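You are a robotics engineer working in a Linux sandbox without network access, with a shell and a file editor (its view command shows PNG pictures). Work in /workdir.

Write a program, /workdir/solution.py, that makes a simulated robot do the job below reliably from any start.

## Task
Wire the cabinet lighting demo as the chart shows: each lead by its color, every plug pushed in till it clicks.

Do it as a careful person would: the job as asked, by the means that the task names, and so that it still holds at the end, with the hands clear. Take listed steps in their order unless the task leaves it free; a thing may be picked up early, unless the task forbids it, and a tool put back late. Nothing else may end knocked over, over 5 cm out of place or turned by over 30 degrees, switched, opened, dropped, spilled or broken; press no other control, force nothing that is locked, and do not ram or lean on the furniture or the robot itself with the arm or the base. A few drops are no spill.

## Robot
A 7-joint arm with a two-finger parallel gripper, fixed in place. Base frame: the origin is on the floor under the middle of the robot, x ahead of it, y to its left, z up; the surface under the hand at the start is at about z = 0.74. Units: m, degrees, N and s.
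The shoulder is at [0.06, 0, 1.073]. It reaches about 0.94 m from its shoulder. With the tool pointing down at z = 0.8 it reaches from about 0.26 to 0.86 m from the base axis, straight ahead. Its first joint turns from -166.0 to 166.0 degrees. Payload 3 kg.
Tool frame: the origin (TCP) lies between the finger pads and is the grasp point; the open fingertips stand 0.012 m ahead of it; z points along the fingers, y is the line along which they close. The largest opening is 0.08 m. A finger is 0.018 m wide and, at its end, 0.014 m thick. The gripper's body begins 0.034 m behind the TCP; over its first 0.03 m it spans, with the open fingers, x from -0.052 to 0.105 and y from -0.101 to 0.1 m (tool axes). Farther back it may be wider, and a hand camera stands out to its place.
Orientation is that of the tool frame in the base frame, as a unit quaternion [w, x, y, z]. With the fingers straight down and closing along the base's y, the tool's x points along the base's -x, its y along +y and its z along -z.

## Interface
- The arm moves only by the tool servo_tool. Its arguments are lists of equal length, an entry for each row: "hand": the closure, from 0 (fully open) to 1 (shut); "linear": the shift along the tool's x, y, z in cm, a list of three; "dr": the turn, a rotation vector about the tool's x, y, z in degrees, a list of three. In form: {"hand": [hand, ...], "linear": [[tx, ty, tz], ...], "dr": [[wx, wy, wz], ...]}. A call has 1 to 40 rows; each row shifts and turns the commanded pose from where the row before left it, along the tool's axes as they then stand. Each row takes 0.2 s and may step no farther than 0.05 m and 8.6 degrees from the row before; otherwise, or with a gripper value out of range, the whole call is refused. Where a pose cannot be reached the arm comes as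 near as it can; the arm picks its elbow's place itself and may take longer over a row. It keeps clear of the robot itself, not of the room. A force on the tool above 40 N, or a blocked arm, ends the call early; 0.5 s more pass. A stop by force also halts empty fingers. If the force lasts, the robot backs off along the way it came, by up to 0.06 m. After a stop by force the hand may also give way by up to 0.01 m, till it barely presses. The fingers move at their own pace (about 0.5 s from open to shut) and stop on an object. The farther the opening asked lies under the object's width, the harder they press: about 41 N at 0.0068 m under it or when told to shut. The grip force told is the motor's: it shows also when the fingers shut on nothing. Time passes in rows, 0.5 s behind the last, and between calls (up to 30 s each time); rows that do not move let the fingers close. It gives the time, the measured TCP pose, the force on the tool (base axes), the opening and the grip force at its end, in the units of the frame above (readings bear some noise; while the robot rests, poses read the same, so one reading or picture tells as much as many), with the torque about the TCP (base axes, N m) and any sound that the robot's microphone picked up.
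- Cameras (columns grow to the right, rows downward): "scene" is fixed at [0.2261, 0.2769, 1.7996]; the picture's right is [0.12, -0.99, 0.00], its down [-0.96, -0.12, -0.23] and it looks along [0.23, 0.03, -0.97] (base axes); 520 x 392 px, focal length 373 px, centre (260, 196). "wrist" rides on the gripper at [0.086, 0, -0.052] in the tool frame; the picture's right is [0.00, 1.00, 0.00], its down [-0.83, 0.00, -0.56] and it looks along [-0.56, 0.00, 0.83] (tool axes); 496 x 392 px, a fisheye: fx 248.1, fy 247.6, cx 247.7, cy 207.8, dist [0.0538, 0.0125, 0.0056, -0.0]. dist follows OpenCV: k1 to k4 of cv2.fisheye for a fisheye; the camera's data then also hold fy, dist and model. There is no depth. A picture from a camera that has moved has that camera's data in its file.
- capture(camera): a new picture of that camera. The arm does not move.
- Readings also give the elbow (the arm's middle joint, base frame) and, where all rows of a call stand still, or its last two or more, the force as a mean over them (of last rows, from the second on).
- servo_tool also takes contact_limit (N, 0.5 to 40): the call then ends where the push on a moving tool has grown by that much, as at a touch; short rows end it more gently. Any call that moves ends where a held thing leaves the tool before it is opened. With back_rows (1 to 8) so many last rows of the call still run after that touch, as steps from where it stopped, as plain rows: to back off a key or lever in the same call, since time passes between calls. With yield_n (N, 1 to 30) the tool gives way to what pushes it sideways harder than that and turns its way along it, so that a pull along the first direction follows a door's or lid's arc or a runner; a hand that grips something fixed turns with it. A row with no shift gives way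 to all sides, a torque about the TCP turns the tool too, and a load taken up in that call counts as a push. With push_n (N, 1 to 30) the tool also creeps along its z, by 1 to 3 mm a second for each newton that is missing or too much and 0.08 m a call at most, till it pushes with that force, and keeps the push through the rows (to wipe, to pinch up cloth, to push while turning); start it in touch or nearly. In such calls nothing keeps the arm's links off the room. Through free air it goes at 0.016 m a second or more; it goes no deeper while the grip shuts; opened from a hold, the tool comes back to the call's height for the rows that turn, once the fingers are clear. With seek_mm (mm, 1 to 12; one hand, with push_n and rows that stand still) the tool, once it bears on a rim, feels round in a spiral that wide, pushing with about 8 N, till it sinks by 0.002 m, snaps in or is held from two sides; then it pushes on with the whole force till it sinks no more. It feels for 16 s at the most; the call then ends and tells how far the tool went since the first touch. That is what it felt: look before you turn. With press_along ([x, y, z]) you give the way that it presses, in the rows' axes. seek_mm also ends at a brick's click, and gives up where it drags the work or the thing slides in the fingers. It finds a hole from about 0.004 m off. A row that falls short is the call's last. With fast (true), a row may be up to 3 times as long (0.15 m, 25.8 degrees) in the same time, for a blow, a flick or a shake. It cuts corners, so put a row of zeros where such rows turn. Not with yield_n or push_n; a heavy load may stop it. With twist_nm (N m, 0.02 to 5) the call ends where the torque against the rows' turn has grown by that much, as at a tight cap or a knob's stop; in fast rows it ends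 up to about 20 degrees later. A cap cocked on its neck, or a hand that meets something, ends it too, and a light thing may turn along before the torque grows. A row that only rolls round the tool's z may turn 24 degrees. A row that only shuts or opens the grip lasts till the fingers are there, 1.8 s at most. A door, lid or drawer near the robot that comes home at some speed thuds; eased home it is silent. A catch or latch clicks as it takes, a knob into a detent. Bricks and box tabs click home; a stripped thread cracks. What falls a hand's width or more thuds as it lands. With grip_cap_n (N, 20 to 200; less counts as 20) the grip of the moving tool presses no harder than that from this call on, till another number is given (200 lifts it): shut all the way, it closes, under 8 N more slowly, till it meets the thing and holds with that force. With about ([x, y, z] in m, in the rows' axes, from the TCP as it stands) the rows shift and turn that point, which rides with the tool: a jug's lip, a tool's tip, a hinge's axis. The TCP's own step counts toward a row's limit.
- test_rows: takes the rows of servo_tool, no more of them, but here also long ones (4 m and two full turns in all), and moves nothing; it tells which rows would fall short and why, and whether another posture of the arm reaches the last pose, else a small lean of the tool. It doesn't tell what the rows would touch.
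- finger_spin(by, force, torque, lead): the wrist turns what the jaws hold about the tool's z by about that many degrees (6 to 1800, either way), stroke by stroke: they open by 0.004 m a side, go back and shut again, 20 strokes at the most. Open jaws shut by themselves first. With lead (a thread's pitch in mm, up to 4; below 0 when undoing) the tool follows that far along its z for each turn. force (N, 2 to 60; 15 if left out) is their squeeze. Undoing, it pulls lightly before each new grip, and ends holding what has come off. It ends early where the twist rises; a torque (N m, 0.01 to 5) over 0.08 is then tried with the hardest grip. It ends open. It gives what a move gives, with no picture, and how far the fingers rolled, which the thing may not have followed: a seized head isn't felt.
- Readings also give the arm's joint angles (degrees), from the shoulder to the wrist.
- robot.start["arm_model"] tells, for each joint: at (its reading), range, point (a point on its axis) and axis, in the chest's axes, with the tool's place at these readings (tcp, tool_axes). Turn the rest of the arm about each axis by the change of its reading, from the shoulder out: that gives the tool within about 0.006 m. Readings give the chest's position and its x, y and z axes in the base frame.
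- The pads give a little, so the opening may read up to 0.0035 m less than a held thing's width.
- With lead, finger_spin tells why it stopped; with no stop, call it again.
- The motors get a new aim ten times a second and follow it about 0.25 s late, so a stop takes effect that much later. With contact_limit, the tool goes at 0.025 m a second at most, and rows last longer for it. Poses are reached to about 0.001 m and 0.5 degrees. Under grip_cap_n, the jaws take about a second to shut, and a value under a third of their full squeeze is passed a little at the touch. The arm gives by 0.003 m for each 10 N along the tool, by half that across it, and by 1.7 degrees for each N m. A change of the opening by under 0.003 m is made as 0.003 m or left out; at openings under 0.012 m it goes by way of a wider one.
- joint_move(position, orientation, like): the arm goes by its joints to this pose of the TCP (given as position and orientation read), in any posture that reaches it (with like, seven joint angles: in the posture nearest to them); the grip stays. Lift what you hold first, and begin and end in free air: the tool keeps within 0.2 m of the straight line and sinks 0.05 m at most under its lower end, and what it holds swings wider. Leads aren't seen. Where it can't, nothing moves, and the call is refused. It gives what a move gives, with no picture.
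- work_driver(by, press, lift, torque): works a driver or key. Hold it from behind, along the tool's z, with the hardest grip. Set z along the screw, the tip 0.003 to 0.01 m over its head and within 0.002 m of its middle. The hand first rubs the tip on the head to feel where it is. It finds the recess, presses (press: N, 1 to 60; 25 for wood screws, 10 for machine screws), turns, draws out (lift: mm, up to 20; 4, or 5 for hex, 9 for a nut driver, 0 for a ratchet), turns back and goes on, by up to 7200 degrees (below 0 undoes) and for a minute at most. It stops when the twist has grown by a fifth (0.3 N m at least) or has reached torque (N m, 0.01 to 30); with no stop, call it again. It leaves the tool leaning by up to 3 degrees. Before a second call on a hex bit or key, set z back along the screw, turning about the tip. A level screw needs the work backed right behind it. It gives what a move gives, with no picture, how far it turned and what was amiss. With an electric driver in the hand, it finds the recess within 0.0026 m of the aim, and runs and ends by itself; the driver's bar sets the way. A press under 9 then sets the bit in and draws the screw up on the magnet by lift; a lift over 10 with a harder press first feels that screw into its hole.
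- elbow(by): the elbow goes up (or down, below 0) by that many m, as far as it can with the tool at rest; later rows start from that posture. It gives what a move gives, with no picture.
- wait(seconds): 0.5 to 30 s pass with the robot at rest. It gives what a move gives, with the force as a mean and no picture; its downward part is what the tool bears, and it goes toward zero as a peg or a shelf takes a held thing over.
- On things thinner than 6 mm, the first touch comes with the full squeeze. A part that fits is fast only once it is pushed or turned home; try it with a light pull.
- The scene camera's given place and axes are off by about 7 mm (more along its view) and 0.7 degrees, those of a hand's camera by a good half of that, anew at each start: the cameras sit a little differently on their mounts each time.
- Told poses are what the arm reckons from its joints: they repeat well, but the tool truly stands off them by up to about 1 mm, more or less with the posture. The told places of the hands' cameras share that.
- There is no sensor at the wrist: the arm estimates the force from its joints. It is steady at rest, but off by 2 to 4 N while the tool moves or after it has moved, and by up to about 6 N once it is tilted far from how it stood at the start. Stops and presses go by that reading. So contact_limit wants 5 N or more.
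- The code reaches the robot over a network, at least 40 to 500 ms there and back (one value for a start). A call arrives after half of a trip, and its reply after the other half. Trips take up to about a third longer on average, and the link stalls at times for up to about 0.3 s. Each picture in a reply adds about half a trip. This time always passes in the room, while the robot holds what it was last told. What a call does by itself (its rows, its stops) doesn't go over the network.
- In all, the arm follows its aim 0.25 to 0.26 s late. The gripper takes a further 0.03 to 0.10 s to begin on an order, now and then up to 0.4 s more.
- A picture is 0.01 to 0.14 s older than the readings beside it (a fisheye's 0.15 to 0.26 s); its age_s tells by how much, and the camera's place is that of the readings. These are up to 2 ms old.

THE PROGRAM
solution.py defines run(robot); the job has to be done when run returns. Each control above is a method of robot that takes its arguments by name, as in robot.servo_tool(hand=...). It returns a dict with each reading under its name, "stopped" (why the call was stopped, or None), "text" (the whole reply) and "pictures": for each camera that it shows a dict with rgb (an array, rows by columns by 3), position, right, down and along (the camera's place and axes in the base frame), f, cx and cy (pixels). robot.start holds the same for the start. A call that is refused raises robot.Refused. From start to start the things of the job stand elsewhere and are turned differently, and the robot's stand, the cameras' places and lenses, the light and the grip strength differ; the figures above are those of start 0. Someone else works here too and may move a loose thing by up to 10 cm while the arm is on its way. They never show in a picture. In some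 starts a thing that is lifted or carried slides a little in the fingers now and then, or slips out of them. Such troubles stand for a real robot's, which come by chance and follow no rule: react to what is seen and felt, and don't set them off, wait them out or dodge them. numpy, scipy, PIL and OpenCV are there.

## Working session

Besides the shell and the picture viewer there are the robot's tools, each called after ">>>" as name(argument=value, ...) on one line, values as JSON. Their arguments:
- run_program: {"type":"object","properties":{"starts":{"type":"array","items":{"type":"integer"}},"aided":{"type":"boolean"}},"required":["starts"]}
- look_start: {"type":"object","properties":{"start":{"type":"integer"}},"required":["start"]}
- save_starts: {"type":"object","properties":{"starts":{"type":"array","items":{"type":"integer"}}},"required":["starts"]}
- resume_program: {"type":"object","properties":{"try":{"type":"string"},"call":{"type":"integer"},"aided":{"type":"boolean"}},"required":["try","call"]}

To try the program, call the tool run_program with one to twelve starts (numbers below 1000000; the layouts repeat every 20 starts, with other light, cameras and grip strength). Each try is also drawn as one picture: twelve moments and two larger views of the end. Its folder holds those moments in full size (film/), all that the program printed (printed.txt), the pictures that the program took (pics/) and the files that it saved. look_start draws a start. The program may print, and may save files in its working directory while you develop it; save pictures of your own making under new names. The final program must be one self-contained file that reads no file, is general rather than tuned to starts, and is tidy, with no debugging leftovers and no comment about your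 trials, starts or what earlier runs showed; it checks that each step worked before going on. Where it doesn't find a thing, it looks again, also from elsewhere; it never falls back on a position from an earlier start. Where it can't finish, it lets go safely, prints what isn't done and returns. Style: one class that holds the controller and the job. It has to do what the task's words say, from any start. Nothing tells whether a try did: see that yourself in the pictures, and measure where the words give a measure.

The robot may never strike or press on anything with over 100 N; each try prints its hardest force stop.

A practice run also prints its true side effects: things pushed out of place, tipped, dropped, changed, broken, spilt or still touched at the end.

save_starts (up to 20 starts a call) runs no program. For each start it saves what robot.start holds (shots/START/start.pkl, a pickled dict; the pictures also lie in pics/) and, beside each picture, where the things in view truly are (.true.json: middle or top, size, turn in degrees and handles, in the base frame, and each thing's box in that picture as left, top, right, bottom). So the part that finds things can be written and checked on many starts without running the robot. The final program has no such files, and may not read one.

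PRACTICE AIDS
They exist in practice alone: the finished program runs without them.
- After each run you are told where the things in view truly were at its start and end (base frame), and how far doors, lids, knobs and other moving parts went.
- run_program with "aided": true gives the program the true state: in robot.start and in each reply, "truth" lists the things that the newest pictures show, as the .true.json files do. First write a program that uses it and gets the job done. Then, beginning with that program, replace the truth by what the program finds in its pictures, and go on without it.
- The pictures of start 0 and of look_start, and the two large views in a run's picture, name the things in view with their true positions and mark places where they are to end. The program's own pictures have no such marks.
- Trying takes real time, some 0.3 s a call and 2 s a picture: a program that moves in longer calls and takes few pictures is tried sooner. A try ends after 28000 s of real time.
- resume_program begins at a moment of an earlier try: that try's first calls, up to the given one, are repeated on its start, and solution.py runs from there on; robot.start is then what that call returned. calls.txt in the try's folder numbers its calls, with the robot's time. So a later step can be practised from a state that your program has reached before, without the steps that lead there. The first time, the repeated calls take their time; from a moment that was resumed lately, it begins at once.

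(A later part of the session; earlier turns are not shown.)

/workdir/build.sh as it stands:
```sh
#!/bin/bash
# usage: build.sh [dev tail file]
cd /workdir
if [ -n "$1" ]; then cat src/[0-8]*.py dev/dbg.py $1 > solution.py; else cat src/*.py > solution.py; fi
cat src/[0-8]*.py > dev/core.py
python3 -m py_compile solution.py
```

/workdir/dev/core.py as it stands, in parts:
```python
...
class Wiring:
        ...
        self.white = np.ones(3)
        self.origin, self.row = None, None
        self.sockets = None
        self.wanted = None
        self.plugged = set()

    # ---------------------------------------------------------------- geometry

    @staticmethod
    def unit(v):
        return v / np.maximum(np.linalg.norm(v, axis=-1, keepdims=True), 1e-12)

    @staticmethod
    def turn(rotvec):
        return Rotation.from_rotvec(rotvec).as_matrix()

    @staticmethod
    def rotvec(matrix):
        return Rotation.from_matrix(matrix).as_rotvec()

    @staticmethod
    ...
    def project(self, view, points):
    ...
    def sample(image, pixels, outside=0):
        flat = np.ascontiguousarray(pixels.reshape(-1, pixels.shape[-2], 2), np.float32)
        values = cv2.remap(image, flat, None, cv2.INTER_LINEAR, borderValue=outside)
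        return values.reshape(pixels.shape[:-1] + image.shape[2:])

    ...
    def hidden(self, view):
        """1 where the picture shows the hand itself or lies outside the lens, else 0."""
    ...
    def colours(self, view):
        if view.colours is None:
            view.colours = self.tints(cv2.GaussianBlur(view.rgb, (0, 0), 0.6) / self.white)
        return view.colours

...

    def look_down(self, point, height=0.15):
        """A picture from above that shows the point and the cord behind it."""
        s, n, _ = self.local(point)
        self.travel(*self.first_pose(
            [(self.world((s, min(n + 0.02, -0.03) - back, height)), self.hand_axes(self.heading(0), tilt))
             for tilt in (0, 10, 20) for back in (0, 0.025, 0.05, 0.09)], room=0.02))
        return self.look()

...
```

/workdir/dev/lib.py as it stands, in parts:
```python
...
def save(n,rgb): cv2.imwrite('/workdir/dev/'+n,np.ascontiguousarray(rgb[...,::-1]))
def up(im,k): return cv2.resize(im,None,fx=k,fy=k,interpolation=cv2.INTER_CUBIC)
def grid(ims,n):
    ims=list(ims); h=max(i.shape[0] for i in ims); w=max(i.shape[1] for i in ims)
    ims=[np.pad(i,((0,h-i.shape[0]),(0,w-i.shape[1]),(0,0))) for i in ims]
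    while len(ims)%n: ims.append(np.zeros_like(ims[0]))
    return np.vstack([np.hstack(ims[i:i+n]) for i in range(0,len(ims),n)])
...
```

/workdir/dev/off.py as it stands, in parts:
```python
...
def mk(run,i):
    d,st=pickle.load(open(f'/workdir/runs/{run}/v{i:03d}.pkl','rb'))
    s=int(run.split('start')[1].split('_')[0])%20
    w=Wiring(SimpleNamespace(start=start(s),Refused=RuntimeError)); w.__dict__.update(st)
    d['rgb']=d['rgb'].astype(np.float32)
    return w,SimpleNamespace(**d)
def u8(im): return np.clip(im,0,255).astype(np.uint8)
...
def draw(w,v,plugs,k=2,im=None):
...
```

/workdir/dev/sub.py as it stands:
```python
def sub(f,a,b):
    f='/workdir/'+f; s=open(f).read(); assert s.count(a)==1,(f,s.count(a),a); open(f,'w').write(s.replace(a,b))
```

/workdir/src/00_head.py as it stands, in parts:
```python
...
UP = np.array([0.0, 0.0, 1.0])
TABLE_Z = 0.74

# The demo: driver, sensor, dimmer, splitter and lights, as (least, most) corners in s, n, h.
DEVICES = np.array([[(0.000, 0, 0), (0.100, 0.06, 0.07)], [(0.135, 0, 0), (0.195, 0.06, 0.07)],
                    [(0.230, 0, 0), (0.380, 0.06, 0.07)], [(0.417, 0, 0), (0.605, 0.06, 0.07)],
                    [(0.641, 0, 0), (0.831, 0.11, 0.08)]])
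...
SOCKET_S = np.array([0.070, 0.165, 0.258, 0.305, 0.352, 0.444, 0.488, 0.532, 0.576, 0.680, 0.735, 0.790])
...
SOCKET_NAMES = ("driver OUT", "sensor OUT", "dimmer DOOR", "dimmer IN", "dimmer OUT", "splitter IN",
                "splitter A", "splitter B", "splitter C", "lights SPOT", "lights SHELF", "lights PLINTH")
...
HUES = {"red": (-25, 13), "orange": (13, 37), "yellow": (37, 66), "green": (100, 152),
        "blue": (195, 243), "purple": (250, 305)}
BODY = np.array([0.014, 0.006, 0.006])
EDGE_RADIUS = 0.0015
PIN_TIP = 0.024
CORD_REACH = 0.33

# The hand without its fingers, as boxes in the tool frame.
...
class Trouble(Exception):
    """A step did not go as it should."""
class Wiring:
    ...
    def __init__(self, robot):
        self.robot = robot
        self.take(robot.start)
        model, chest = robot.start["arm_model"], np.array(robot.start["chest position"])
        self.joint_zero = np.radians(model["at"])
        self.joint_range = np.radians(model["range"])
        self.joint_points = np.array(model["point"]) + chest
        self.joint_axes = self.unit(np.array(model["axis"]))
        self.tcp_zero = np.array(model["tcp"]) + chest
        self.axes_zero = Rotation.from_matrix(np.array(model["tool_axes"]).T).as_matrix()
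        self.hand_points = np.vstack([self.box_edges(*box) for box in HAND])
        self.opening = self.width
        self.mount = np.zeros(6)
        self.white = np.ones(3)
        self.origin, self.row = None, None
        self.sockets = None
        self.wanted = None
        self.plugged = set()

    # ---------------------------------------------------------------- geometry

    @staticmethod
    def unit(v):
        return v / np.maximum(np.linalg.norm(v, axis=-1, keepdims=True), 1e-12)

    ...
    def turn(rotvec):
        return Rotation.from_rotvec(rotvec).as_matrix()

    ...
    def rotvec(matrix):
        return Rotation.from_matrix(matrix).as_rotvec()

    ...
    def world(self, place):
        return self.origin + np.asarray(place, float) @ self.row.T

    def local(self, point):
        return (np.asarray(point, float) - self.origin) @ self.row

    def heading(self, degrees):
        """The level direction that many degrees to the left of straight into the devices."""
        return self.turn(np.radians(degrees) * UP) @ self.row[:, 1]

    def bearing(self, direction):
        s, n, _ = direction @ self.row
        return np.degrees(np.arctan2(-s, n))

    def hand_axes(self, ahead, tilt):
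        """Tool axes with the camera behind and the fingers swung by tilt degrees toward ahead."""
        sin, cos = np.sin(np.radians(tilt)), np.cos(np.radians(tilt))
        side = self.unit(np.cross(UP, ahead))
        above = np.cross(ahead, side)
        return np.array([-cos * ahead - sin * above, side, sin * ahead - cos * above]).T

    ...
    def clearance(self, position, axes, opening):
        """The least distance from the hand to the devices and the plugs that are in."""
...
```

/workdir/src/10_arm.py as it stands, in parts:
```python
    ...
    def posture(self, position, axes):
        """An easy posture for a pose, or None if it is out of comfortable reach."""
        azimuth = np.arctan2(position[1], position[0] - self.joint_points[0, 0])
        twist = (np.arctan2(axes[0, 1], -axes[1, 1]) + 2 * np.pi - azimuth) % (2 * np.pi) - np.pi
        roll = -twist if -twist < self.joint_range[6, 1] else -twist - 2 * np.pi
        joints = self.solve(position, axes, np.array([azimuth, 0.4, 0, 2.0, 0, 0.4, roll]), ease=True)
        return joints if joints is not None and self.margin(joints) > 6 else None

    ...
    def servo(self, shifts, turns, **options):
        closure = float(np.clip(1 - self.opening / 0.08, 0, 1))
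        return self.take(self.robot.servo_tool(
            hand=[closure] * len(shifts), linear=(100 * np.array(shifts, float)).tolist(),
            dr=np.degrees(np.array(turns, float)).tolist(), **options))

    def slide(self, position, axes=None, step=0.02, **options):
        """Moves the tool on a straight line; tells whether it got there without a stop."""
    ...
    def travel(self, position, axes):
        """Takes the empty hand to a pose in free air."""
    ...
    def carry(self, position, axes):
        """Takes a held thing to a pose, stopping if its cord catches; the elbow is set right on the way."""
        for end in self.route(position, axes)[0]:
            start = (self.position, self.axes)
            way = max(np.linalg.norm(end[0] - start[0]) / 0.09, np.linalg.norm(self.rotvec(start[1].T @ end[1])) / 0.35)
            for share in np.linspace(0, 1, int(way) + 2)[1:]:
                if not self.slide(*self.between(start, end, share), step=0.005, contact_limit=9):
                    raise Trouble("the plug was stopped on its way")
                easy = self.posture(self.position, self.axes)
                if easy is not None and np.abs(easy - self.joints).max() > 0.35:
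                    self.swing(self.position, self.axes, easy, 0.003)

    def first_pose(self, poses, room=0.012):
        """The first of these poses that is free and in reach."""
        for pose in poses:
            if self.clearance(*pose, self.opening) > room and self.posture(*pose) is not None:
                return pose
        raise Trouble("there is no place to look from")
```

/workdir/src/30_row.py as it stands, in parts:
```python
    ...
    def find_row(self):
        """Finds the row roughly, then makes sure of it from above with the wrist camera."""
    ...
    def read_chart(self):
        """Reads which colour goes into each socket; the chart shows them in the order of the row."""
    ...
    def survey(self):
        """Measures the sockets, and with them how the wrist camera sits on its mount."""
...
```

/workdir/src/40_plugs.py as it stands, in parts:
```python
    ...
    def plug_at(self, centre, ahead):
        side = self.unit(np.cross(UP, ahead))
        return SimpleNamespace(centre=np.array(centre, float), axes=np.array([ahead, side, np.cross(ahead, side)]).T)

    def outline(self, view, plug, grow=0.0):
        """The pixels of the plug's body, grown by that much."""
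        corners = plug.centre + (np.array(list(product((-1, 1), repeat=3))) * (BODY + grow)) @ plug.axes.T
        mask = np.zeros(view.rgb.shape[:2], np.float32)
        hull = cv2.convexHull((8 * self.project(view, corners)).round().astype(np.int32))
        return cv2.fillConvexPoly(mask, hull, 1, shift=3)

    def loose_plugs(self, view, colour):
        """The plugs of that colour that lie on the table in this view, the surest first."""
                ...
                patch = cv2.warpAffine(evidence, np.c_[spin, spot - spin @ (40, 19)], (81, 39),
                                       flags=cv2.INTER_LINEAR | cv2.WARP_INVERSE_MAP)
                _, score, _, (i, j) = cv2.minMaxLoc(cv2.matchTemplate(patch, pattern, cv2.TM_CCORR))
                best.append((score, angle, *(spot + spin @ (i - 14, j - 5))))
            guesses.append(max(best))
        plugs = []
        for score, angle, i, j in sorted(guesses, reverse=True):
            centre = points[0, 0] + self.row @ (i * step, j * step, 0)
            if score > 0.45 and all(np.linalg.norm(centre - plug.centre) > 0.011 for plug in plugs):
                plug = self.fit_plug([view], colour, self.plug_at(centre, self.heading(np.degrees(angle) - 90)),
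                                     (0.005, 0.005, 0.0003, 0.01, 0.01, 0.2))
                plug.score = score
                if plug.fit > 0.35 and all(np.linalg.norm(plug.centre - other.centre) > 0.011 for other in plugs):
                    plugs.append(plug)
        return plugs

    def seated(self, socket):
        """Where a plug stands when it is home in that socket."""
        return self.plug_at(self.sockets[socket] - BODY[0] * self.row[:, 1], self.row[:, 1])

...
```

```bash
cd /workdir && cat > src/50_cords.py <<'E'
    def trace(self, view, colour, plug):
        """Follows the cord over the table from the plug's back: points CORD_STEP apart."""
        tints = self.colours(view)
        own = tints[colour].sure * (1 - self.hidden(view))
        evidence = np.maximum(own, 0.4 * np.minimum(sum(tint.sure for tint in tints.values()), 1))
        kinks, bends = (grid.ravel() for grid in np.meshgrid(np.linspace(-0.4, 0.4, 9), np.linspace(-1, 1, 9)))
        point = (plug.centre - (BODY[0] + CORD_STEP) * plug.axes[:, 0]) * (1, 1, 0) + (self.origin[2] + 0.003) * UP
        angle, path, unseen = np.arctan2(-plug.axes[1, 0], -plug.axes[0, 0]), [point], 0
        while len(path) < 40 and unseen < 6 and self.local(point)[1] > -0.33:
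            angles = angle + kinks[:, None] + bends[:, None] * np.linspace(0, 1, 12)
            steps = np.stack([np.cos(angles), np.sin(angles), 0 * angles], -1) * CORD_STEP / 2
            arcs = point + np.cumsum(steps, 1)
            scores = self.sample(evidence, self.project(view, arcs)) @ np.linspace(1, 0.5, 12)
            best = (scores - 2 * kinks ** 2 - 0.7 * bends ** 2).argmax()
            point, angle = arcs[best, 1], angles[best, 2]
            path.append(point)
            unseen = 0 if self.sample(own, self.project(view, point[None, None]))[0, 0] > 0.4 else unseen + 1
        return np.array(path[:len(path) - unseen])

    def study(self, view, colour, plug):
        """A loose plug with its cord, what else is in the picture, and the leads that lie over it."""
        cord = self.trace(view, colour, plug)
        tints = self.colours(view)
        itself = self.outline(view, plug, 0.002)
        wide = 0.011 * view.focal[0] / np.linalg.norm(plug.centre - view.position)
        cv2.polylines(itself, [self.project(view, cord).round().astype(np.int32)], False, 1, int(wide))
        strange = sum(tint.sure for name, tint in tints.items() if name != colour) + tints[colour].sure * (1 - itself)
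        top = plug.centre + np.arange(0.012, -0.013, -CORD_STEP)[:, None] * plug.axes[:, 0] + BODY[2] * plug.axes[:, 2]
        spine = np.vstack([top, cord])
        fine = np.linspace(spine[:-1], spine[1:], 4, endpoint=False, axis=1)
        covers = {}
        for name, tint in tints.items():
            over = self.sample(tint.sure - tints[colour].sure, self.project(view, fine)).max(1) > 0.7
            if name != colour and over.any():
                covers[name] = np.flatnonzero(over).max() - len(top)
        return SimpleNamespace(colour=colour, plug=plug, view=view, cord=cord, covers=covers,
                               strange=np.minimum(strange, 1).astype(np.float32))

    def clutter(self, end, pose, opening):
        """Square millimetres of other plugs and cords between the fingers; what is under them counts less."""
        position, axes = pose
        side = axes[:, 1]
        middle = (position + 0.006 * axes[:, 2]) * (1, 1, 0) + self.origin[2] * UP
        x, y = np.meshgrid(np.arange(-0.012, 0.0121, 0.001), np.arange(-0.034, 0.0341, 0.001))
        weight = np.interp(np.abs(y) - opening / 2, (0, 0.004, 0.014, 0.017), (1, 0.25, 0.15, 0))
        points = middle + x[..., None] * np.cross(side, UP) + y[..., None] * side
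        return max((self.sample(end.strange, self.project(end.view, points + h * UP)) * weight).sum()
                   for h in (0.003, 0.016))

E
cat > src/60_job.py <<'E'
    # ---------------------------------------------------------------- finding the leads

    def free_sockets(self, colour):
        return [k for k in range(12) if self.wanted[k] == colour and k not in self.plugged]

    def look_down(self, point, height=0.15, bearing=0):
        """A picture from above that shows the point and the cord behind it."""
        s, n, _ = self.local(point)
        self.travel(*self.first_pose(
            [(self.world((s, min(n + 0.02, -0.03) - back, height)), self.hand_axes(self.heading(bearing), tilt))
             for tilt in (0, 10, 20) for back in (0, 0.025, 0.05, 0.09)], room=0.02))
        view = self.look()
        view.aim = point
        return view

    def scan(self, shift=0.0, n=-0.13):
        """Looks along the whole table and notes where the loose plugs lie."""
        places = np.linspace(0.06, 0.76, 4) + shift
        if self.local(self.position)[0] > places.mean():
            places = places[::-1]
        views = [self.look_down(self.world((s, n, 0)), 0.18) for s in places]
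        for colour in HUES:
            plugs = [plug for view in views if self.free_sockets(colour) for plug in self.loose_plugs(view, colour)]
            self.loose[colour] = []
            for plug in sorted(plugs, key=lambda plug: -plug.fit - plug.score):
                if all(np.linalg.norm(plug.centre - other) > 0.018 for other in self.loose[colour]):
                    self.loose[colour].append(plug.centre)
            del self.loose[colour][len(self.free_sockets(colour)):]

    def find_lead(self, colour):
        """The lead's loose plugs from left to right, seen afresh, and the picture."""
        count = len(self.free_sockets(colour))
        for search in (None, (0, -0.13), (0.05, -0.2), (-0.08, -0.08)):
            if search:
                self.scan(*search)
            if self.loose[colour]:
                view = self.look_down(np.mean(self.loose[colour], 0))
                plugs = sorted(self.loose_plugs(view, colour), key=lambda plug: -plug.fit - plug.score)[:count]
                if len(plugs) == count or (plugs and search):
                    self.loose[colour] = [plug.centre for plug in plugs]
                    return sorted(plugs, key=lambda plug: self.local(plug.centre)[0]), view
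        raise Trouble(f"no loose {colour} plug is to be seen")

    def close_look(self, colour, plug, view):
        """Studies a plug, from a new picture if this one does not show it from above."""
        if np.linalg.norm((plug.centre - view.aim)[:2]) > 0.06:
            view = self.look_down(plug.centre)
            plugs = [other for other in self.loose_plugs(view, colour) if np.linalg.norm(other.centre - plug.centre) < 0.02]
            if not plugs:
                raise Trouble(f"the {colour} plug is no longer where it lay")
            plug = plugs[0]
        return self.study(view, colour, plug)

    # ---------------------------------------------------------------- moving a plug

    def grasp_pose(self, plug, tilt, back=0.005, swivel=0, lift=0.0012):
        """The tool's pose for a grasp that far behind the body's middle, the fingertips lift above its underside."""
        ahead = self.unit(plug.axes[:, 0] * (1, 1, 0))
        axes = self.hand_axes(self.turn(np.radians(swivel) * UP) @ ahead, tilt)
        position = plug.centre - back * ahead
        rest = max(plug.centre[2] - BODY[2], self.origin[2])
        position[2] = rest + lift - 0.012 * axes[2, 2] + 0.009 * abs(axes[2, 0])
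        return position, axes

    def can_lower(self, pose, opening):
        position, axes = pose
        return (min(self.clearance(position + h * UP, axes, opening) for h in (0, 0.025, 0.05)) > 0.004
                and all(self.posture(position + h * UP, axes) is not None for h in (0, 0.05)))

    def plan_grasp(self, end, socket):
        """The best grasp that is free, in reach and lets the hand get to the socket; None if there is none."""
        tilts = (20, 25) if socket is not None and SOCKET_S[socket] > DEVICES[-1, 0, 0] else (15, 20, 10, 25, 5)
        plans = []
        for (rank, tilt), back, gap, swivel in product(enumerate(tilts), (0.005, 0.009, 0.002, 0.013),
                                                       (0.026, 0.019), (0, -12, 12, -25, 25)):
            pose, opening = self.grasp_pose(end.plug, tilt, back, swivel), gap + 0.0004 * abs(swivel)
            clutter = self.clutter(end, pose, opening)
            cost = clutter / 6 + 0.3 * rank + 200 * abs(back - 0.005) + 0.5 * (gap < 0.02) + abs(swivel) / 8
            plans.append(SimpleNamespace(cost=cost, clutter=clutter, pose=pose, tilt=tilt, back=back,
                                         swivel=swivel, opening=opening))
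        return next((plan for plan in sorted(plans, key=lambda plan: plan.cost)
                     if self.can_lower(plan.pose, plan.opening)), None)

    def pick(self, end, plan):
        """Picks the plug up; gives its pose in the tool frame."""
        self.grip(plan.opening)
        self.travel(plan.pose[0] + 0.05 * UP, plan.pose[1])
        plug = self.fit_plug([end.view, self.look()], end.colour, end.plug, (0.004, 0.004, 0.003, 0.05, 0.08, 0.15))
        if plug.fit < 0.6 * end.plug.fit:
            raise Trouble(f"the {end.colour} plug is no longer where it lay")
        position, axes = self.grasp_pose(plug, plan.tilt, plan.back, plan.swivel)
        if not self.slide(position + 0.012 * UP, axes, step=0.005, contact_limit=7):
            raise Trouble("the fingers met something on their way down")
        self.slide(position, axes, step=0.002, contact_limit=6)
        self.grip(0)
        if not 0.0095 < self.width < 0.0125:
            raise Trouble(f"the fingers did not get the {end.colour} plug by its sides")
        held = SimpleNamespace(centre=(plug.centre - self.position) @ self.axes * (1, 0, 1),
                               axes=self.hand_axes(np.array([1.0, 0, 0]), plan.tilt).T)
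        if not self.slide(self.position + 0.042 * UP, step=0.005, contact_limit=CORD_PULL):
            raise Trouble(f"the {end.colour} plug did not come up")
        return held

    def tool_for(self, held, centre, ahead):
        """The tool's pose that puts the held plug there."""
        axes = self.plug_at(centre, ahead).axes @ held.axes.T
        return centre - axes @ held.centre, axes

    def lay_aside(self, end, plan, s):
        """Lays the plug on a free spot near s, pointing at the devices."""
        spots = []
        for shift, n in product(np.arange(-0.02, 0.021, 0.01), np.arange(-0.16, -0.06, 0.01)):
            plug = self.plug_at(self.world((s + shift, n, BODY[2])), self.heading(0))
            pose = self.grasp_pose(plug, plan.tilt)
            spots.append((self.clutter(end, pose, 0.034) / 6 + 50 * abs(shift) + 30 * abs(n + 0.1), plug, pose))
        plug = next((plug for _, plug, pose in sorted(spots, key=lambda spot: spot[0]) if self.can_lower(pose, 0.026)), None)
        if plug is None:
            raise Trouble("there is no spot to lay the plug")
        position, axes = self.tool_for(self.pick(end, plan), plug.centre, plug.axes[:, 0])
        self.carry(position + 0.04 * UP, axes)
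        self.slide(position + 0.001 * UP, step=0.004, contact_limit=6)
        self.let_go()
        self.note_move(end, plug.centre)

    def note_move(self, end, place=None):
        others = [point for point in self.loose[end.colour] if np.linalg.norm(point - end.plug.centre) > 0.02]
        self.loose[end.colour] = others + ([] if place is None else [place])

    def plan_tow(self, end):
        """Where to take the cord and how to pull it so that the plug comes to lie free; None if there is no way."""
        covered = max(end.covers.values(), default=-8)
        pulls = []
        for k in range(max(covered + 5, 4), len(end.cord) - 2, 2):
            spot, ahead = end.cord[k], self.unit(end.cord[k - 2] - end.cord[k + 2])
            pose = self.grasp_pose(self.plug_at(spot, ahead), 0, back=0, lift=0)
            if self.local(spot)[1] < TABLE_FRONT + 0.015:
                break
            taking = self.clutter(end, pose, 0.016) / 3 + 0.1 * k
            for angle, far in product(range(-60, 61, 20), np.arange(0.03, 0.125, 0.015)):
                pull = -far * self.turn(np.radians(angle) * UP) @ ahead
                track = np.vstack([end.plug.centre, end.cord[:k], np.linspace(spot, spot + pull, int(far / CORD_STEP))])
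                gone = max(int(far / CORD_STEP) - 4, 2)
                plug = self.plug_at(track[gone] * (1, 1, 0) + end.plug.centre[2] * UP, self.unit(
                    (track[gone - 2] - track[gone + 4]) * (1, 1, 0)))
                n = self.local(plug.centre)[1]
                if gone > covered + 5 and TABLE_FRONT + 0.035 < n < -0.06:
                    rest = self.clutter(end, self.grasp_pose(plug, 15, back=0), 0.03) / 6
                    cost = taking + rest + 30 * far + abs(angle) / 40 + (self.bearing(plug.axes[:, 0]) / 45) ** 2
                    pulls.append(SimpleNamespace(cost=cost, pose=pose, pull=pull, place=plug.centre))
        return next((tow for tow in sorted(pulls, key=lambda tow: tow.cost)[:60]
                     if self.can_lower(tow.pose, 0.016) and self.can_lower((tow.pose[0] + tow.pull, tow.pose[1]), 0.016)), None)

    def tow(self, end, plan):
        """Draws a plug out from under other cords by its own."""
        position, axes = plan.pose
        self.grip(0.016)
        self.travel(position + 0.04 * UP, axes)
        if not self.slide(position + 0.008 * UP, axes, step=0.005, contact_limit=7):
            raise Trouble("the fingers met something on their way down")
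        self.slide(position - 0.002 * UP, axes, step=0.001, contact_limit=5)
        self.grip(0)
        if not 0.001 < self.width < 0.005:
            raise Trouble(f"the fingers did not get the {end.colour} cord")
        self.slide(position + 0.004 * UP, axes, step=0.002)
        self.slide(self.position + plan.pull, step=0.005, contact_limit=CORD_PULL)
        self.let_go()
        self.note_move(end, plan.place)

    def let_go(self):
        """Sets down what the fingers hold, opens them and lifts the hand."""
        if self.opening == 0 and self.width > 0.001:
            s, n, h = self.local(self.position)
            if h > 0.022:
                self.slide(self.world((s, min(n, -0.085), h)), step=0.005, contact_limit=CORD_PULL)
                self.slide(self.position - (h - 0.016) * UP, step=0.004, contact_limit=6)
        self.grip(max(self.opening, self.width + 0.012))
        rise = 0.065 - self.local(self.position)[2]
        if rise > 0:
            self.slide(self.position + rise * UP, step=0.01)

    # ---------------------------------------------------------------- plugging it in

    def check_hold(self, colour, held):
        """Measures how the plug now sits in the fingers."""
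        view = self.look()
        guess = SimpleNamespace(centre=self.position + self.axes @ held.centre, axes=self.axes @ held.axes)
        plug = self.fit_plug([view], colour, guess, (0.001, 0.001, 0.002, 0.01, 0.06, 0.01), held=True)
        return SimpleNamespace(centre=(plug.centre - self.position) @ self.axes, axes=self.axes.T @ plug.axes,
                               fit=plug.fit)

    def push(self, seek):
        """Feels the pin into the socket and pushes; tells whether it clicked."""
        along = (self.axes.T @ self.row[:, 1]).tolist()
        reply = self.servo(np.zeros((3, 3)), np.zeros((3, 3)), push_n=PUSH, seek_mm=seek, press_along=along)
        return any(sound in str(reply.get("heard")) for sound in ("snap", "click"))

    def insert(self, colour, held, socket):
        into, home = self.row[:, 1], self.seated(socket).centre
        self.carry(*self.tool_for(held, home - 0.035 * into + 0.018 * UP, into))
        for seek in (3, 5, 7):
            self.slide(*self.tool_for(held, home - 0.025 * into, into), step=0.005, contact_limit=CORD_PULL)
            if self.width < 0.009:
                raise Trouble(f"the {colour} plug slipped out of the fingers")
            held = self.check_hold(colour, held)
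            self.slide(*self.tool_for(held, home - 0.014 * into, into), step=0.003, contact_limit=CORD_PULL)
            if self.push(seek):
                return self.leave(socket)
        raise Trouble(f"the {colour} plug did not click in {SOCKET_NAMES[socket]}")

    def leave(self, socket):
        self.plugged.add(socket)
        self.grip(0.024)
        self.slide(self.position + 0.04 * UP - 0.01 * self.row[:, 1], step=0.01)

    def inspect(self):
        """Looks at every plug that went in; one that is not home any more is pushed again or counts as loose."""
        for group in np.array_split(np.arange(12), 4):
            view = self.look_down(self.sockets[group].mean(0) - 0.05 * self.row[:, 1], 0.12)
            for socket in self.plugged & set(group):
                if self.seating(view, socket) is None:
                    self.plugged.discard(socket)

    def seating(self, view, socket):
        plug = self.fit_plug([view], self.wanted[socket], self.seated(socket), (0.004, 0.001, 0.0005, 0.05, 0.05, 0.1))
        return plug if plug.fit > 0.3 else None

    # ---------------------------------------------------------------- the job

    def next_move(self, colour, plugs):
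        """Which plug to move, and its socket or else where along the row to lay it, so that the lead doesn't twist."""
        sockets = self.free_sockets(colour)
        if len(plugs) == 1:
            return plugs[0], min(sockets, key=lambda k: np.linalg.norm(self.sockets[k] - plugs[0].centre)), None
        (left, right), (a, b) = (self.local(plug.centre)[0] for plug in plugs), SOCKET_S[sockets]
        moves = [(np.linalg.norm(plugs[1 - k].centre - self.seated(sockets[k]).centre), plugs[k], sockets[k])
                 for k, untwisted in enumerate((a < right - 0.02, b > left + 0.02)) if untwisted]
        drag, plug, socket = min(moves, key=lambda move: move[0])
        if drag < SLACK or len(moves) == 2 or self.shifts[colour] >= 3:
            return plug, socket, None
        if a >= right - 0.02:
            return (plugs[1], None, min(a + 0.07, left + SLACK)) if right - left < 0.16 else (plugs[0], None, right - 0.06)
        return (plugs[0], None, max(b - 0.07, right - SLACK)) if right - left < 0.16 else (plugs[1], None, left + 0.06)

    def next_lead(self):
        """The lead to work on: one that is begun, else the one that will lie over the fewest loose plugs."""
        def cost(colour):
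            a, b = (SOCKET_S[k] for k in range(12) if self.wanted[k] == colour)
            under = sum(a - 0.02 < self.local(point)[0] < b + 0.02
                        for name, points in self.loose.items() if name != colour for point in points)
            begun = len(self.free_sockets(colour)) == 1 or self.shifts[colour] > 0
            waits = any(self.free_sockets(name) for name in self.lies_under.get(colour, ()))
            return self.setbacks[colour] // 3, not begun, waits, under / (b - a)

        return min((colour for colour in HUES if self.free_sockets(colour)), key=cost)

    def work_on(self, colour):
        """One step on a lead: a plug goes into its socket, is laid nearer to it or is drawn free."""
        plugs, view = self.find_lead(colour)
        if colour not in self.lies_under:
            self.lies_under[colour] = {name for plug in plugs for name in self.study(view, colour, plug).covers}
            if self.next_lead() != colour:
                return
        plug, socket, s = self.next_move(colour, plugs)
        end = self.close_look(colour, plug, view)
        plan = self.plan_grasp(end, socket)
        if (plan is None or plan.clutter > 30 or end.covers) and self.tows[colour] < 3 + self.setbacks[colour]:
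            tow = self.plan_tow(end)
            if tow is not None:
                self.tows[colour] += 1
                return self.tow(end, tow)
        if plan is None:
            raise Trouble(f"the {colour} plug can't be taken where it lies")
        if socket is None:
            self.shifts[colour] += 1
            return self.lay_aside(end, plan, s)
        self.insert(colour, self.pick(end, plan), socket)
        self.note_move(end)

    def wire(self):
        self.scan()
        while sum(self.setbacks.values()) < 30:
            if len(self.plugged) == 12:
                self.inspect()
                if len(self.plugged) == 12:
                    return
                self.setbacks[self.next_lead()] += 1
            colour = self.next_lead()
            try:
                self.work_on(colour)
            except (Trouble, self.robot.Refused) as trouble:
                print(f"Trying again: {trouble}.")
                self.setbacks[colour] += 1
                self.let_go()

    def run(self):
        try:
            self.find_row()
            self.read_chart()
            self.survey()
            self.wire()
        except (Trouble, self.robot.Refused) as trouble:
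            print(f"Stopped: {trouble}.")
        self.let_go()
        missing = [name for k, name in enumerate(SOCKET_NAMES) if k not in self.plugged]
        print("Not wired: " + ", ".join(missing) + "." if missing else "All twelve plugs clicked in as the chart shows.")
E
python3 - <<'E'
p='/workdir/src/00_head.py'; t=open(p).read()
t=t.replace('''PIN_TIP = 0.024
CORD_REACH = 0.33
''','''CORD_STEP = 0.004
SLACK = 0.2  # How far a plug may be taken from its partner without dragging it along.
CORD_PULL = 9
PUSH = 22
''').replace('''TABLE_Z = 0.74
''','''TABLE_Z = 0.74
TABLE_FRONT = -0.26
''').replace('''        self.plugged = set()
''','''        self.plugged = set()
        self.loose = {}
        self.lies_under = {}
        self.shifts, self.tows, self.setbacks = Counter(), Counter(), Counter()
''')
open(p,'w').write(t)
p='/workdir/src/10_arm.py'; t=open(p).read()
t=t.replace('contact_limit=9','contact_limit=CORD_PULL'); open(p,'w').write(t)
p='/workdir/src/40_plugs.py'; t=open(p).read()
open(p,'w').write(t.rstrip('\n')+'\n\n')
E
cat > dev/dbg.py <<'E'

import pickle, time, builtins
PIN_TIP=0.024
LOG=open('log.txt','w',buffering=1)
def log(*a): builtins.print(*a,file=LOG)
def print(*a): log('***',*a); builtins.print(*a)
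class Dbg(Wiring):
    n=0
    def look(self,camera='wrist'):
        v=super().look(camera); Dbg.n+=1; v.id=Dbg.n
        d=dict(v.__dict__); d['rgb']=v.rgb.astype(np.uint8)
        pickle.dump((d,self.state()),open('v%03d.pkl'%Dbg.n,'wb'))
        return v
    def state(self): return {k:getattr(self,k) for k in ('mount','white','origin','row','sockets','wanted','plugged','loose','lies_under','shifts','tows','setbacks')}
    def take(self,r):
        self.clock=r.get('clock')
        if r.get('stopped') and 'sank' not in r['stopped']: log('  STOP t%.0f'%self.clock,r['stopped'][:150],'w',r['grip_width'],'F',r['force'],self.local(r['position']).round(3))
        if r.get('heard') and r['heard']!='snap': log('  HEARD t%.0f'%self.clock,r['heard'])
        return super().take(r)
    def adjust(self,v,s):
        e=super().adjust(v,s); log('adjust %.2f'%e,[len(x) for x in s],(self.mount*1e3).round(1),self.origin.round(4),'%.2f'%np.degrees(np.arctan2(self.row[1,1],self.row[0,1]))); return e
    def row_guess(self,v):
        g=super().row_guess(v); log('row %.2f'%g[0],g[1].round(3),np.degrees(g[2]).round(1)); return g
    def chart_readings(self,v):
        R=super().chart_readings(v); log('chart',[(''.join(c[0] for c in k),n) for k,n in R.most_common(3)]); return R
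    def P(self,p): return '(%.3f %.3f b%.0f f%.2f s%.2f)'%(*self.local(p.centre)[:2],self.bearing(p.axes[:,0]),p.fit,getattr(p,'score',0))
    def scan(self,*a):
        super().scan(*a); log('scan',a,'v%d'%Dbg.n,{c[0]:[self.local(p)[:2].round(2).tolist() for p in L] for c,L in self.loose.items()})
    def find_lead(self,c):
        plugs,v=super().find_lead(c); log('%s t%.0f v%d'%(c.upper(),self.clock,v.id),*[self.P(p) for p in plugs]); return plugs,v
    def plan_grasp(self,end,socket):
        p=super().plan_grasp(end,socket)
        log(' take',self.P(end.plug),'v%d'%end.view.id,'->',socket,'cord',len(end.cord),{k:int(v) for k,v in end.covers.items()},p and 'clut %.0f tilt %d back %.0f sw %d op %.0f'%(p.clutter,p.tilt,p.back*1e3,p.swivel,p.opening*1e3)); return p
    def plan_tow(self,end):
        p=super().plan_tow(end); log(' tow',p and ('%.1f'%p.cost,self.local(p.pose[0]).round(3),(p.pull@self.row).round(3),self.local(p.place).round(3))); return p
    def fit_plug(self,views,c,g,l,held=False):
        p=super().fit_plug(views,c,g,l,held)
        if len(views)==2: log('  hover v%d'%Dbg.n,((p.centre-g.centre)@g.axes*1e3).round(1),np.degrees(self.rotvec(g.axes.T@p.axes)).round(0),'fit %.2f'%p.fit)
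        return p
    def grip(self,o):
        super().grip(o)
        if o==0: log('  shut w%.1f h%.1f'%(self.width*1e3,self.local(self.position)[2]*1e3))
    def lay_aside(self,end,plan,s):
        log(' aside %.3f'%s); return super().lay_aside(end,plan,s)
    def check_hold(self,c,held):
        h=super().check_hold(c,held); self.held=h
        log('  hold v%d d'%Dbg.n,((h.centre-held.centre)@held.axes*1e3).round(1),np.degrees(self.rotvec(held.axes.T@h.axes)).round(1),'fit %.2f'%h.fit,'w',self.width,'F',(self.force@self.row).round(0))
        pickle.dump((held,h,c),open('h%03d.pkl'%Dbg.n,'wb')); return h
    def insert(self,c,held,socket):
        self.socket=socket; return super().insert(c,held,socket)
    def tip(self): return ((self.position+self.axes@(self.held.centre+PIN_TIP*self.held.axes[:,0])-self.sockets[self.socket])@self.row*1e3).round(1)
    def push(self,seek):
        a=self.tip(); t=self.clock; r=super().push(seek)
        log('  push',a,'->',self.tip(),'%.1fs'%(self.clock-t),(self.force@self.row).round(0),'OK' if r else 'NO SNAP'); return r
    def seating(self,view,k):
        p=self.fit_plug([view], self.wanted[k], self.seated(k), (0.004, 0.001, 0.0005, 0.05, 0.05, 0.1))
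        log(' seat',k,'v%d'%view.id,((p.centre-self.seated(k).centre)@self.row*1e3).round(1),'b%.0f fit %.2f'%(self.bearing(p.axes[:,0]),p.fit)); return super().seating(view,k)
E
cat > dev/t_run.py <<'E'

def run(robot):
    t=time.time(); w=Dbg(robot); w.run(); log('real %.0f cpu %.0f'%(time.time()-t,time.process_time()))
E
./build.sh dev/t_run.py; cd dev; cat > tr.py <<'E'
from off import *
import sys,time
def show(w,v,cols,k=2):
    im=np.ascontiguousarray(up(u8(v.rgb),k))
    for c in cols:
        for p in w.loose_plugs(v,c):
            t=time.time(); e=w.study(v,c,p); t1=time.time(); g=w.plan_grasp(e,None); t2=time.time(); tow=w.plan_tow(e) if (e.covers or g is None or g.clutter>30) else None
            print(c,w.local(p.centre).round(3),'b%.0f fit %.2f sc %.2f'%(w.bearing(p.axes[:,0]),p.fit,p.score),len(e.cord),e.covers,g and round(g.clutter),tow and round(tow.cost,1),'%.1f %.1f %.1f'%(t1-t,t2-t1,time.time()-t2))
            draw(w,v,[p],k,im)
            px=lambda P:((w.project(v,P)+0.5)*k).astype(int)
            for q in px(e.cord): cv2.circle(im,tuple(q),1,(255,255,255),-1)
            if tow:
                a=tow.pose[0]-0.01*UP; cv2.arrowedLine(im,tuple(px(a)),tuple(px(a+tow.pull)),(0,0,0),2); cv2.circle(im,tuple(px(tow.place)),6,(0,0,0),2)
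    return np.ascontiguousarray(im[::-1,::-1])
if __name__=='__main__':
    ims=[]
    for a in sys.argv[1:]:
        r,i,cs=a.split(':'); w,v=mk(r,int(i)); w.opening=0.024
        ims.append(show(w,v,[c for c in HUES if c[0] in cs]))
    save('g.png',cv2.resize(grid(ims,2),None,fx=0.75,fy=0.75,interpolation=cv2.INTER_AREA))
E
python3 tr.py 008_start0:26:gb 008_start0:33:p 008_start0:39:g 008_start0:42:g
```

```text
green [ 0.503 -0.068  0.006] b9 fit 0.82 sc 0.99 40 {} 0 None 0.0 0.1 0.0
green [ 0.425 -0.084  0.006] b13 fit 0.70 sc 0.88 4 {} 124 None 0.0 0.1 0.0
blue [ 0.577 -0.132  0.006] b7 fit 0.90 sc 1.00 29 {} 0 None 0.0 0.1 0.0
blue [ 0.497 -0.143  0.006] b8 fit 0.85 sc 1.00 24 {} 17 None 0.0 0.1 0.0
purple [ 0.182 -0.122  0.006] b-21 fit 0.91 sc 0.99 38 {} 0 None 0.0 0.1 0.0
purple [ 0.27  -0.161  0.006] b-23 fit 0.84 sc 0.94 25 {} 74 2.0 0.0 0.2 0.2
green [ 0.502 -0.068  0.006] b5 fit 0.91 sc 1.00 32 {} 0 None 0.0 0.1 0.0
green [ 0.425 -0.084  0.006] b11 fit 0.87 sc 0.97 24 {'orange': np.int64(10), 'yellow': np.int64(11)} 39 9.1 0.0 0.1 0.1
green [ 0.505 -0.066  0.006] b21 fit 0.87 sc 0.96 26 {} 12 None 0.0 0.1 0.0
green [ 0.51  -0.076  0.006] b-148 fit 0.47 sc 0.67 3 {} None None 0.0 0.6 0.0
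```

View /workdir/dev/g.png

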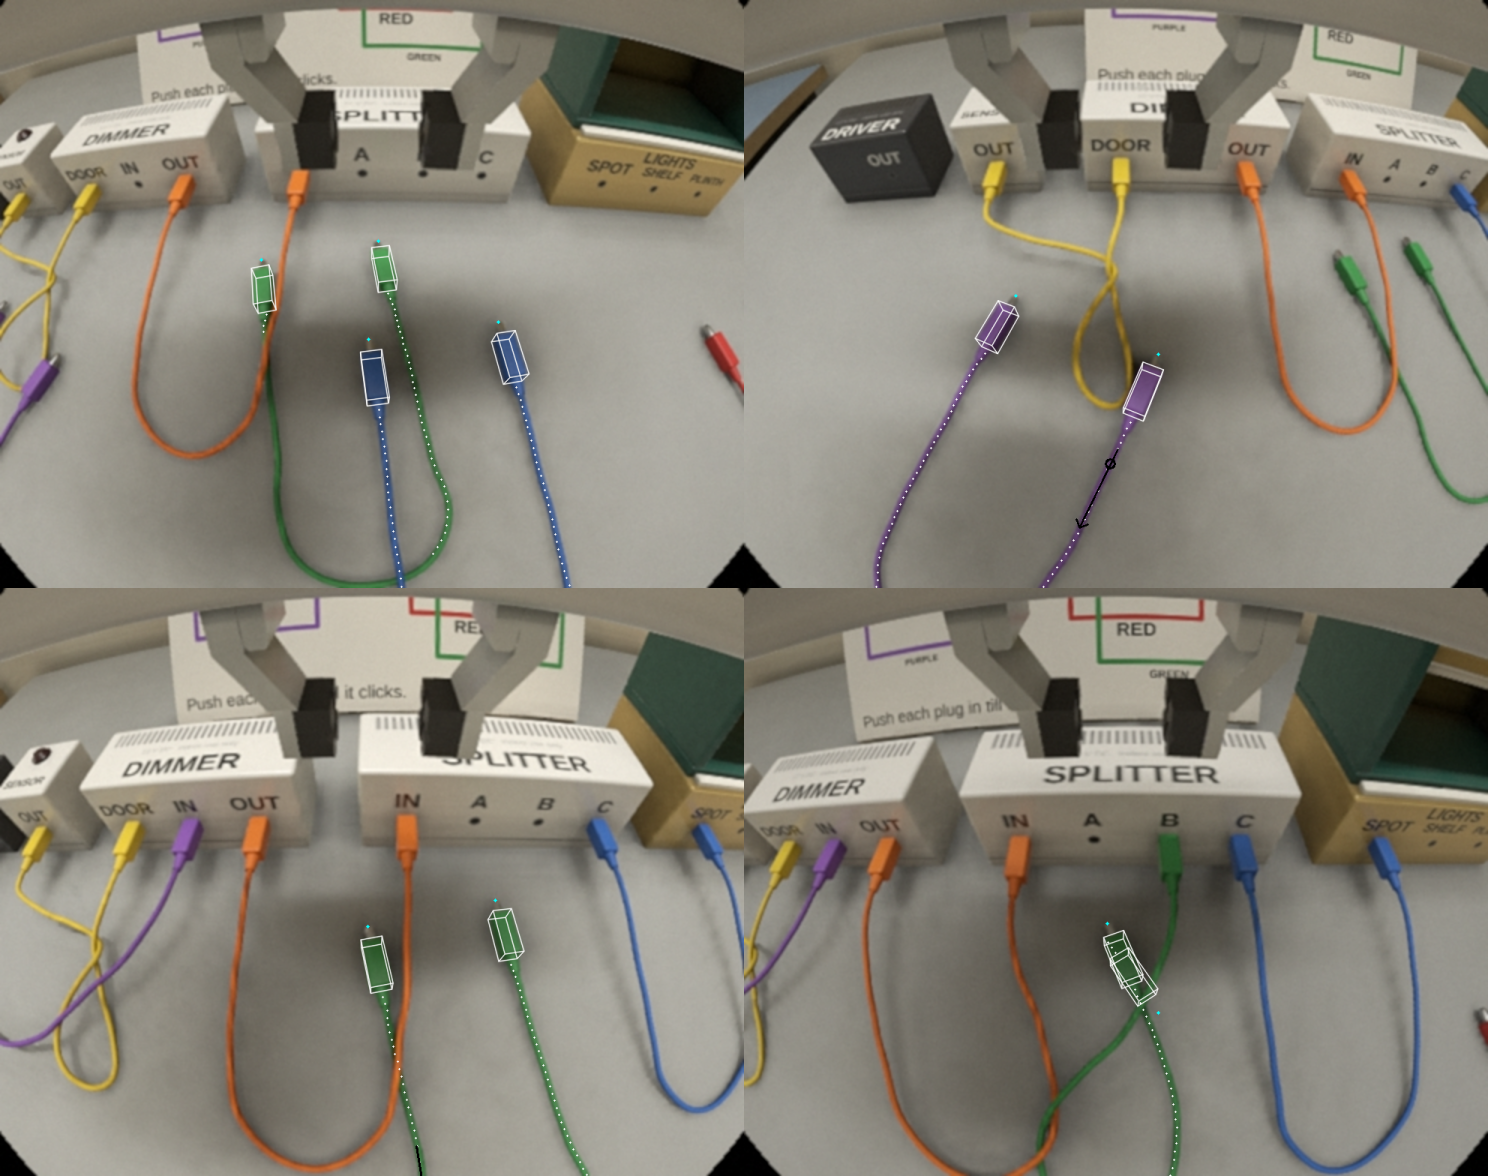

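```bash
cd /workdir && cat dev/sub.py && python3 - <<'E'
import sys; sys.path.insert(0,'dev')
from sub import sub
sub('src/50_cords.py','''        angle, path, unseen = np.arctan2(-plug.axes[1, 0], -plug.axes[0, 0]), [point], 0
        while len(path) < 40 and unseen < 6 and self.local(point)[1] > -0.33:''','''        angle, path, seen, doubt = np.arctan2(-plug.axes[1, 0], -plug.axes[0, 0]), [point], 1, 0
        while len(path) < 40 and doubt < 16 and self.local(point)[1] > -0.33:''')
sub('src/50_cords.py','''            unseen = 0 if self.sample(own, self.project(view, point[None, None]))[0, 0] > 0.4 else unseen + 1
        return np.array(path[:len(path) - unseen])''','''            here = self.sample(evidence, self.project(view, point[None, None]))[0, 0]
            seen, doubt = (len(path), 0) if here > 0.5 else (seen, doubt + (1 if here > 0.2 else 4))
        return np.array(path[:seen])''')
sub('src/50_cords.py','''            over = self.sample(tint.sure - tints[colour].sure, self.project(view, fine)).max(1) > 0.7''','''            over = cv2.GaussianBlur(tint.sure, (0, 0), 1.0) - tints[colour].sure
            over = self.sample(over, self.project(view, fine)).max(1) > 0.6''')
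sub('src/60_job.py','''            [(self.world((s, min(n + 0.02, -0.03) - back, height)), self.hand_axes(self.heading(bearing), tilt))
             for tilt in (0, 10, 20) for back in (0, 0.025, 0.05, 0.09)], room=0.02))''','''            [(self.world((s, min(n + 0.005, -0.03) - back, height)), self.hand_axes(self.heading(0), tilt))
             for back in (0, 0.025, 0.05, 0.09) for tilt in (-12, 0, 10, 20)], room=0.02))''')
sub('src/60_job.py','def look_down(self, point, height=0.15, bearing=0):','def look_down(self, point, height=0.15):')
sub('src/60_job.py','if gone > covered + 5 and','if gone > covered + 6 and')
sub('src/60_job.py','''        if (plan is None or plan.clutter > 30 or end.covers) and self.tows''','''        pinned = any(len(self.free_sockets(name)) < 2 for name in end.covers)
        if (plan is None or plan.clutter > 30 or pinned) and self.tows''')
sub('src/40_plugs.py','''            if score > 0.45 and all(np.linalg.norm(centre - plug.centre) > 0.011 for plug in plugs):''','''            if score > 0.45 and not any(self.overlaps(plug, centre) for plug in plugs):''')
sub('src/40_plugs.py','''                if plug.fit > 0.35 and all(np.linalg.norm(plug.centre - other.centre) > 0.011 for other in plugs):''','''                if plug.fit > 0.35 and not any(self.overlaps(other, plug.centre) for other in plugs):''')
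sub('src/40_plugs.py','''    def outline(self''','''    @staticmethod
    def overlaps(plug, centre):
        return (np.abs((centre - plug.centre) @ plug.axes) < 1.7 * BODY)[:2].all()

    def outline(self''')
E
./build.sh dev/t_run.py; cd dev; python3 tr.py 008_start0:26:gb 008_start0:39:g 008_start0:42:g
```

```text
def sub(f,a,b):
    f='/workdir/'+f; s=open(f).read(); assert s.count(a)==1,(f,s.count(a),a); open(f,'w').write(s.replace(a,b))
green [ 0.503 -0.068  0.006] b9 fit 0.82 sc 0.99 40 {} 0 None 0.0 0.1 0.0
green [ 0.425 -0.084  0.006] b13 fit 0.70 sc 0.88 40 {'orange': np.int64(8)} 124 6.3 0.0 0.1 0.2
blue [ 0.577 -0.132  0.006] b7 fit 0.90 sc 1.00 29 {} 0 None 0.0 0.1 0.0
blue [ 0.497 -0.143  0.006] b8 fit 0.85 sc 1.00 24 {} 17 None 0.0 0.1 0.0
green [ 0.502 -0.068  0.006] b5 fit 0.91 sc 1.00 32 {} 0 None 0.0 0.1 0.0
green [ 0.425 -0.084  0.006] b11 fit 0.87 sc 0.97 24 {'orange': np.int64(10)} 39 7.7 0.0 0.1 0.1
green [ 0.505 -0.066  0.006] b21 fit 0.87 sc 0.96 26 {} 12 None 0.0 0.1 0.0
```

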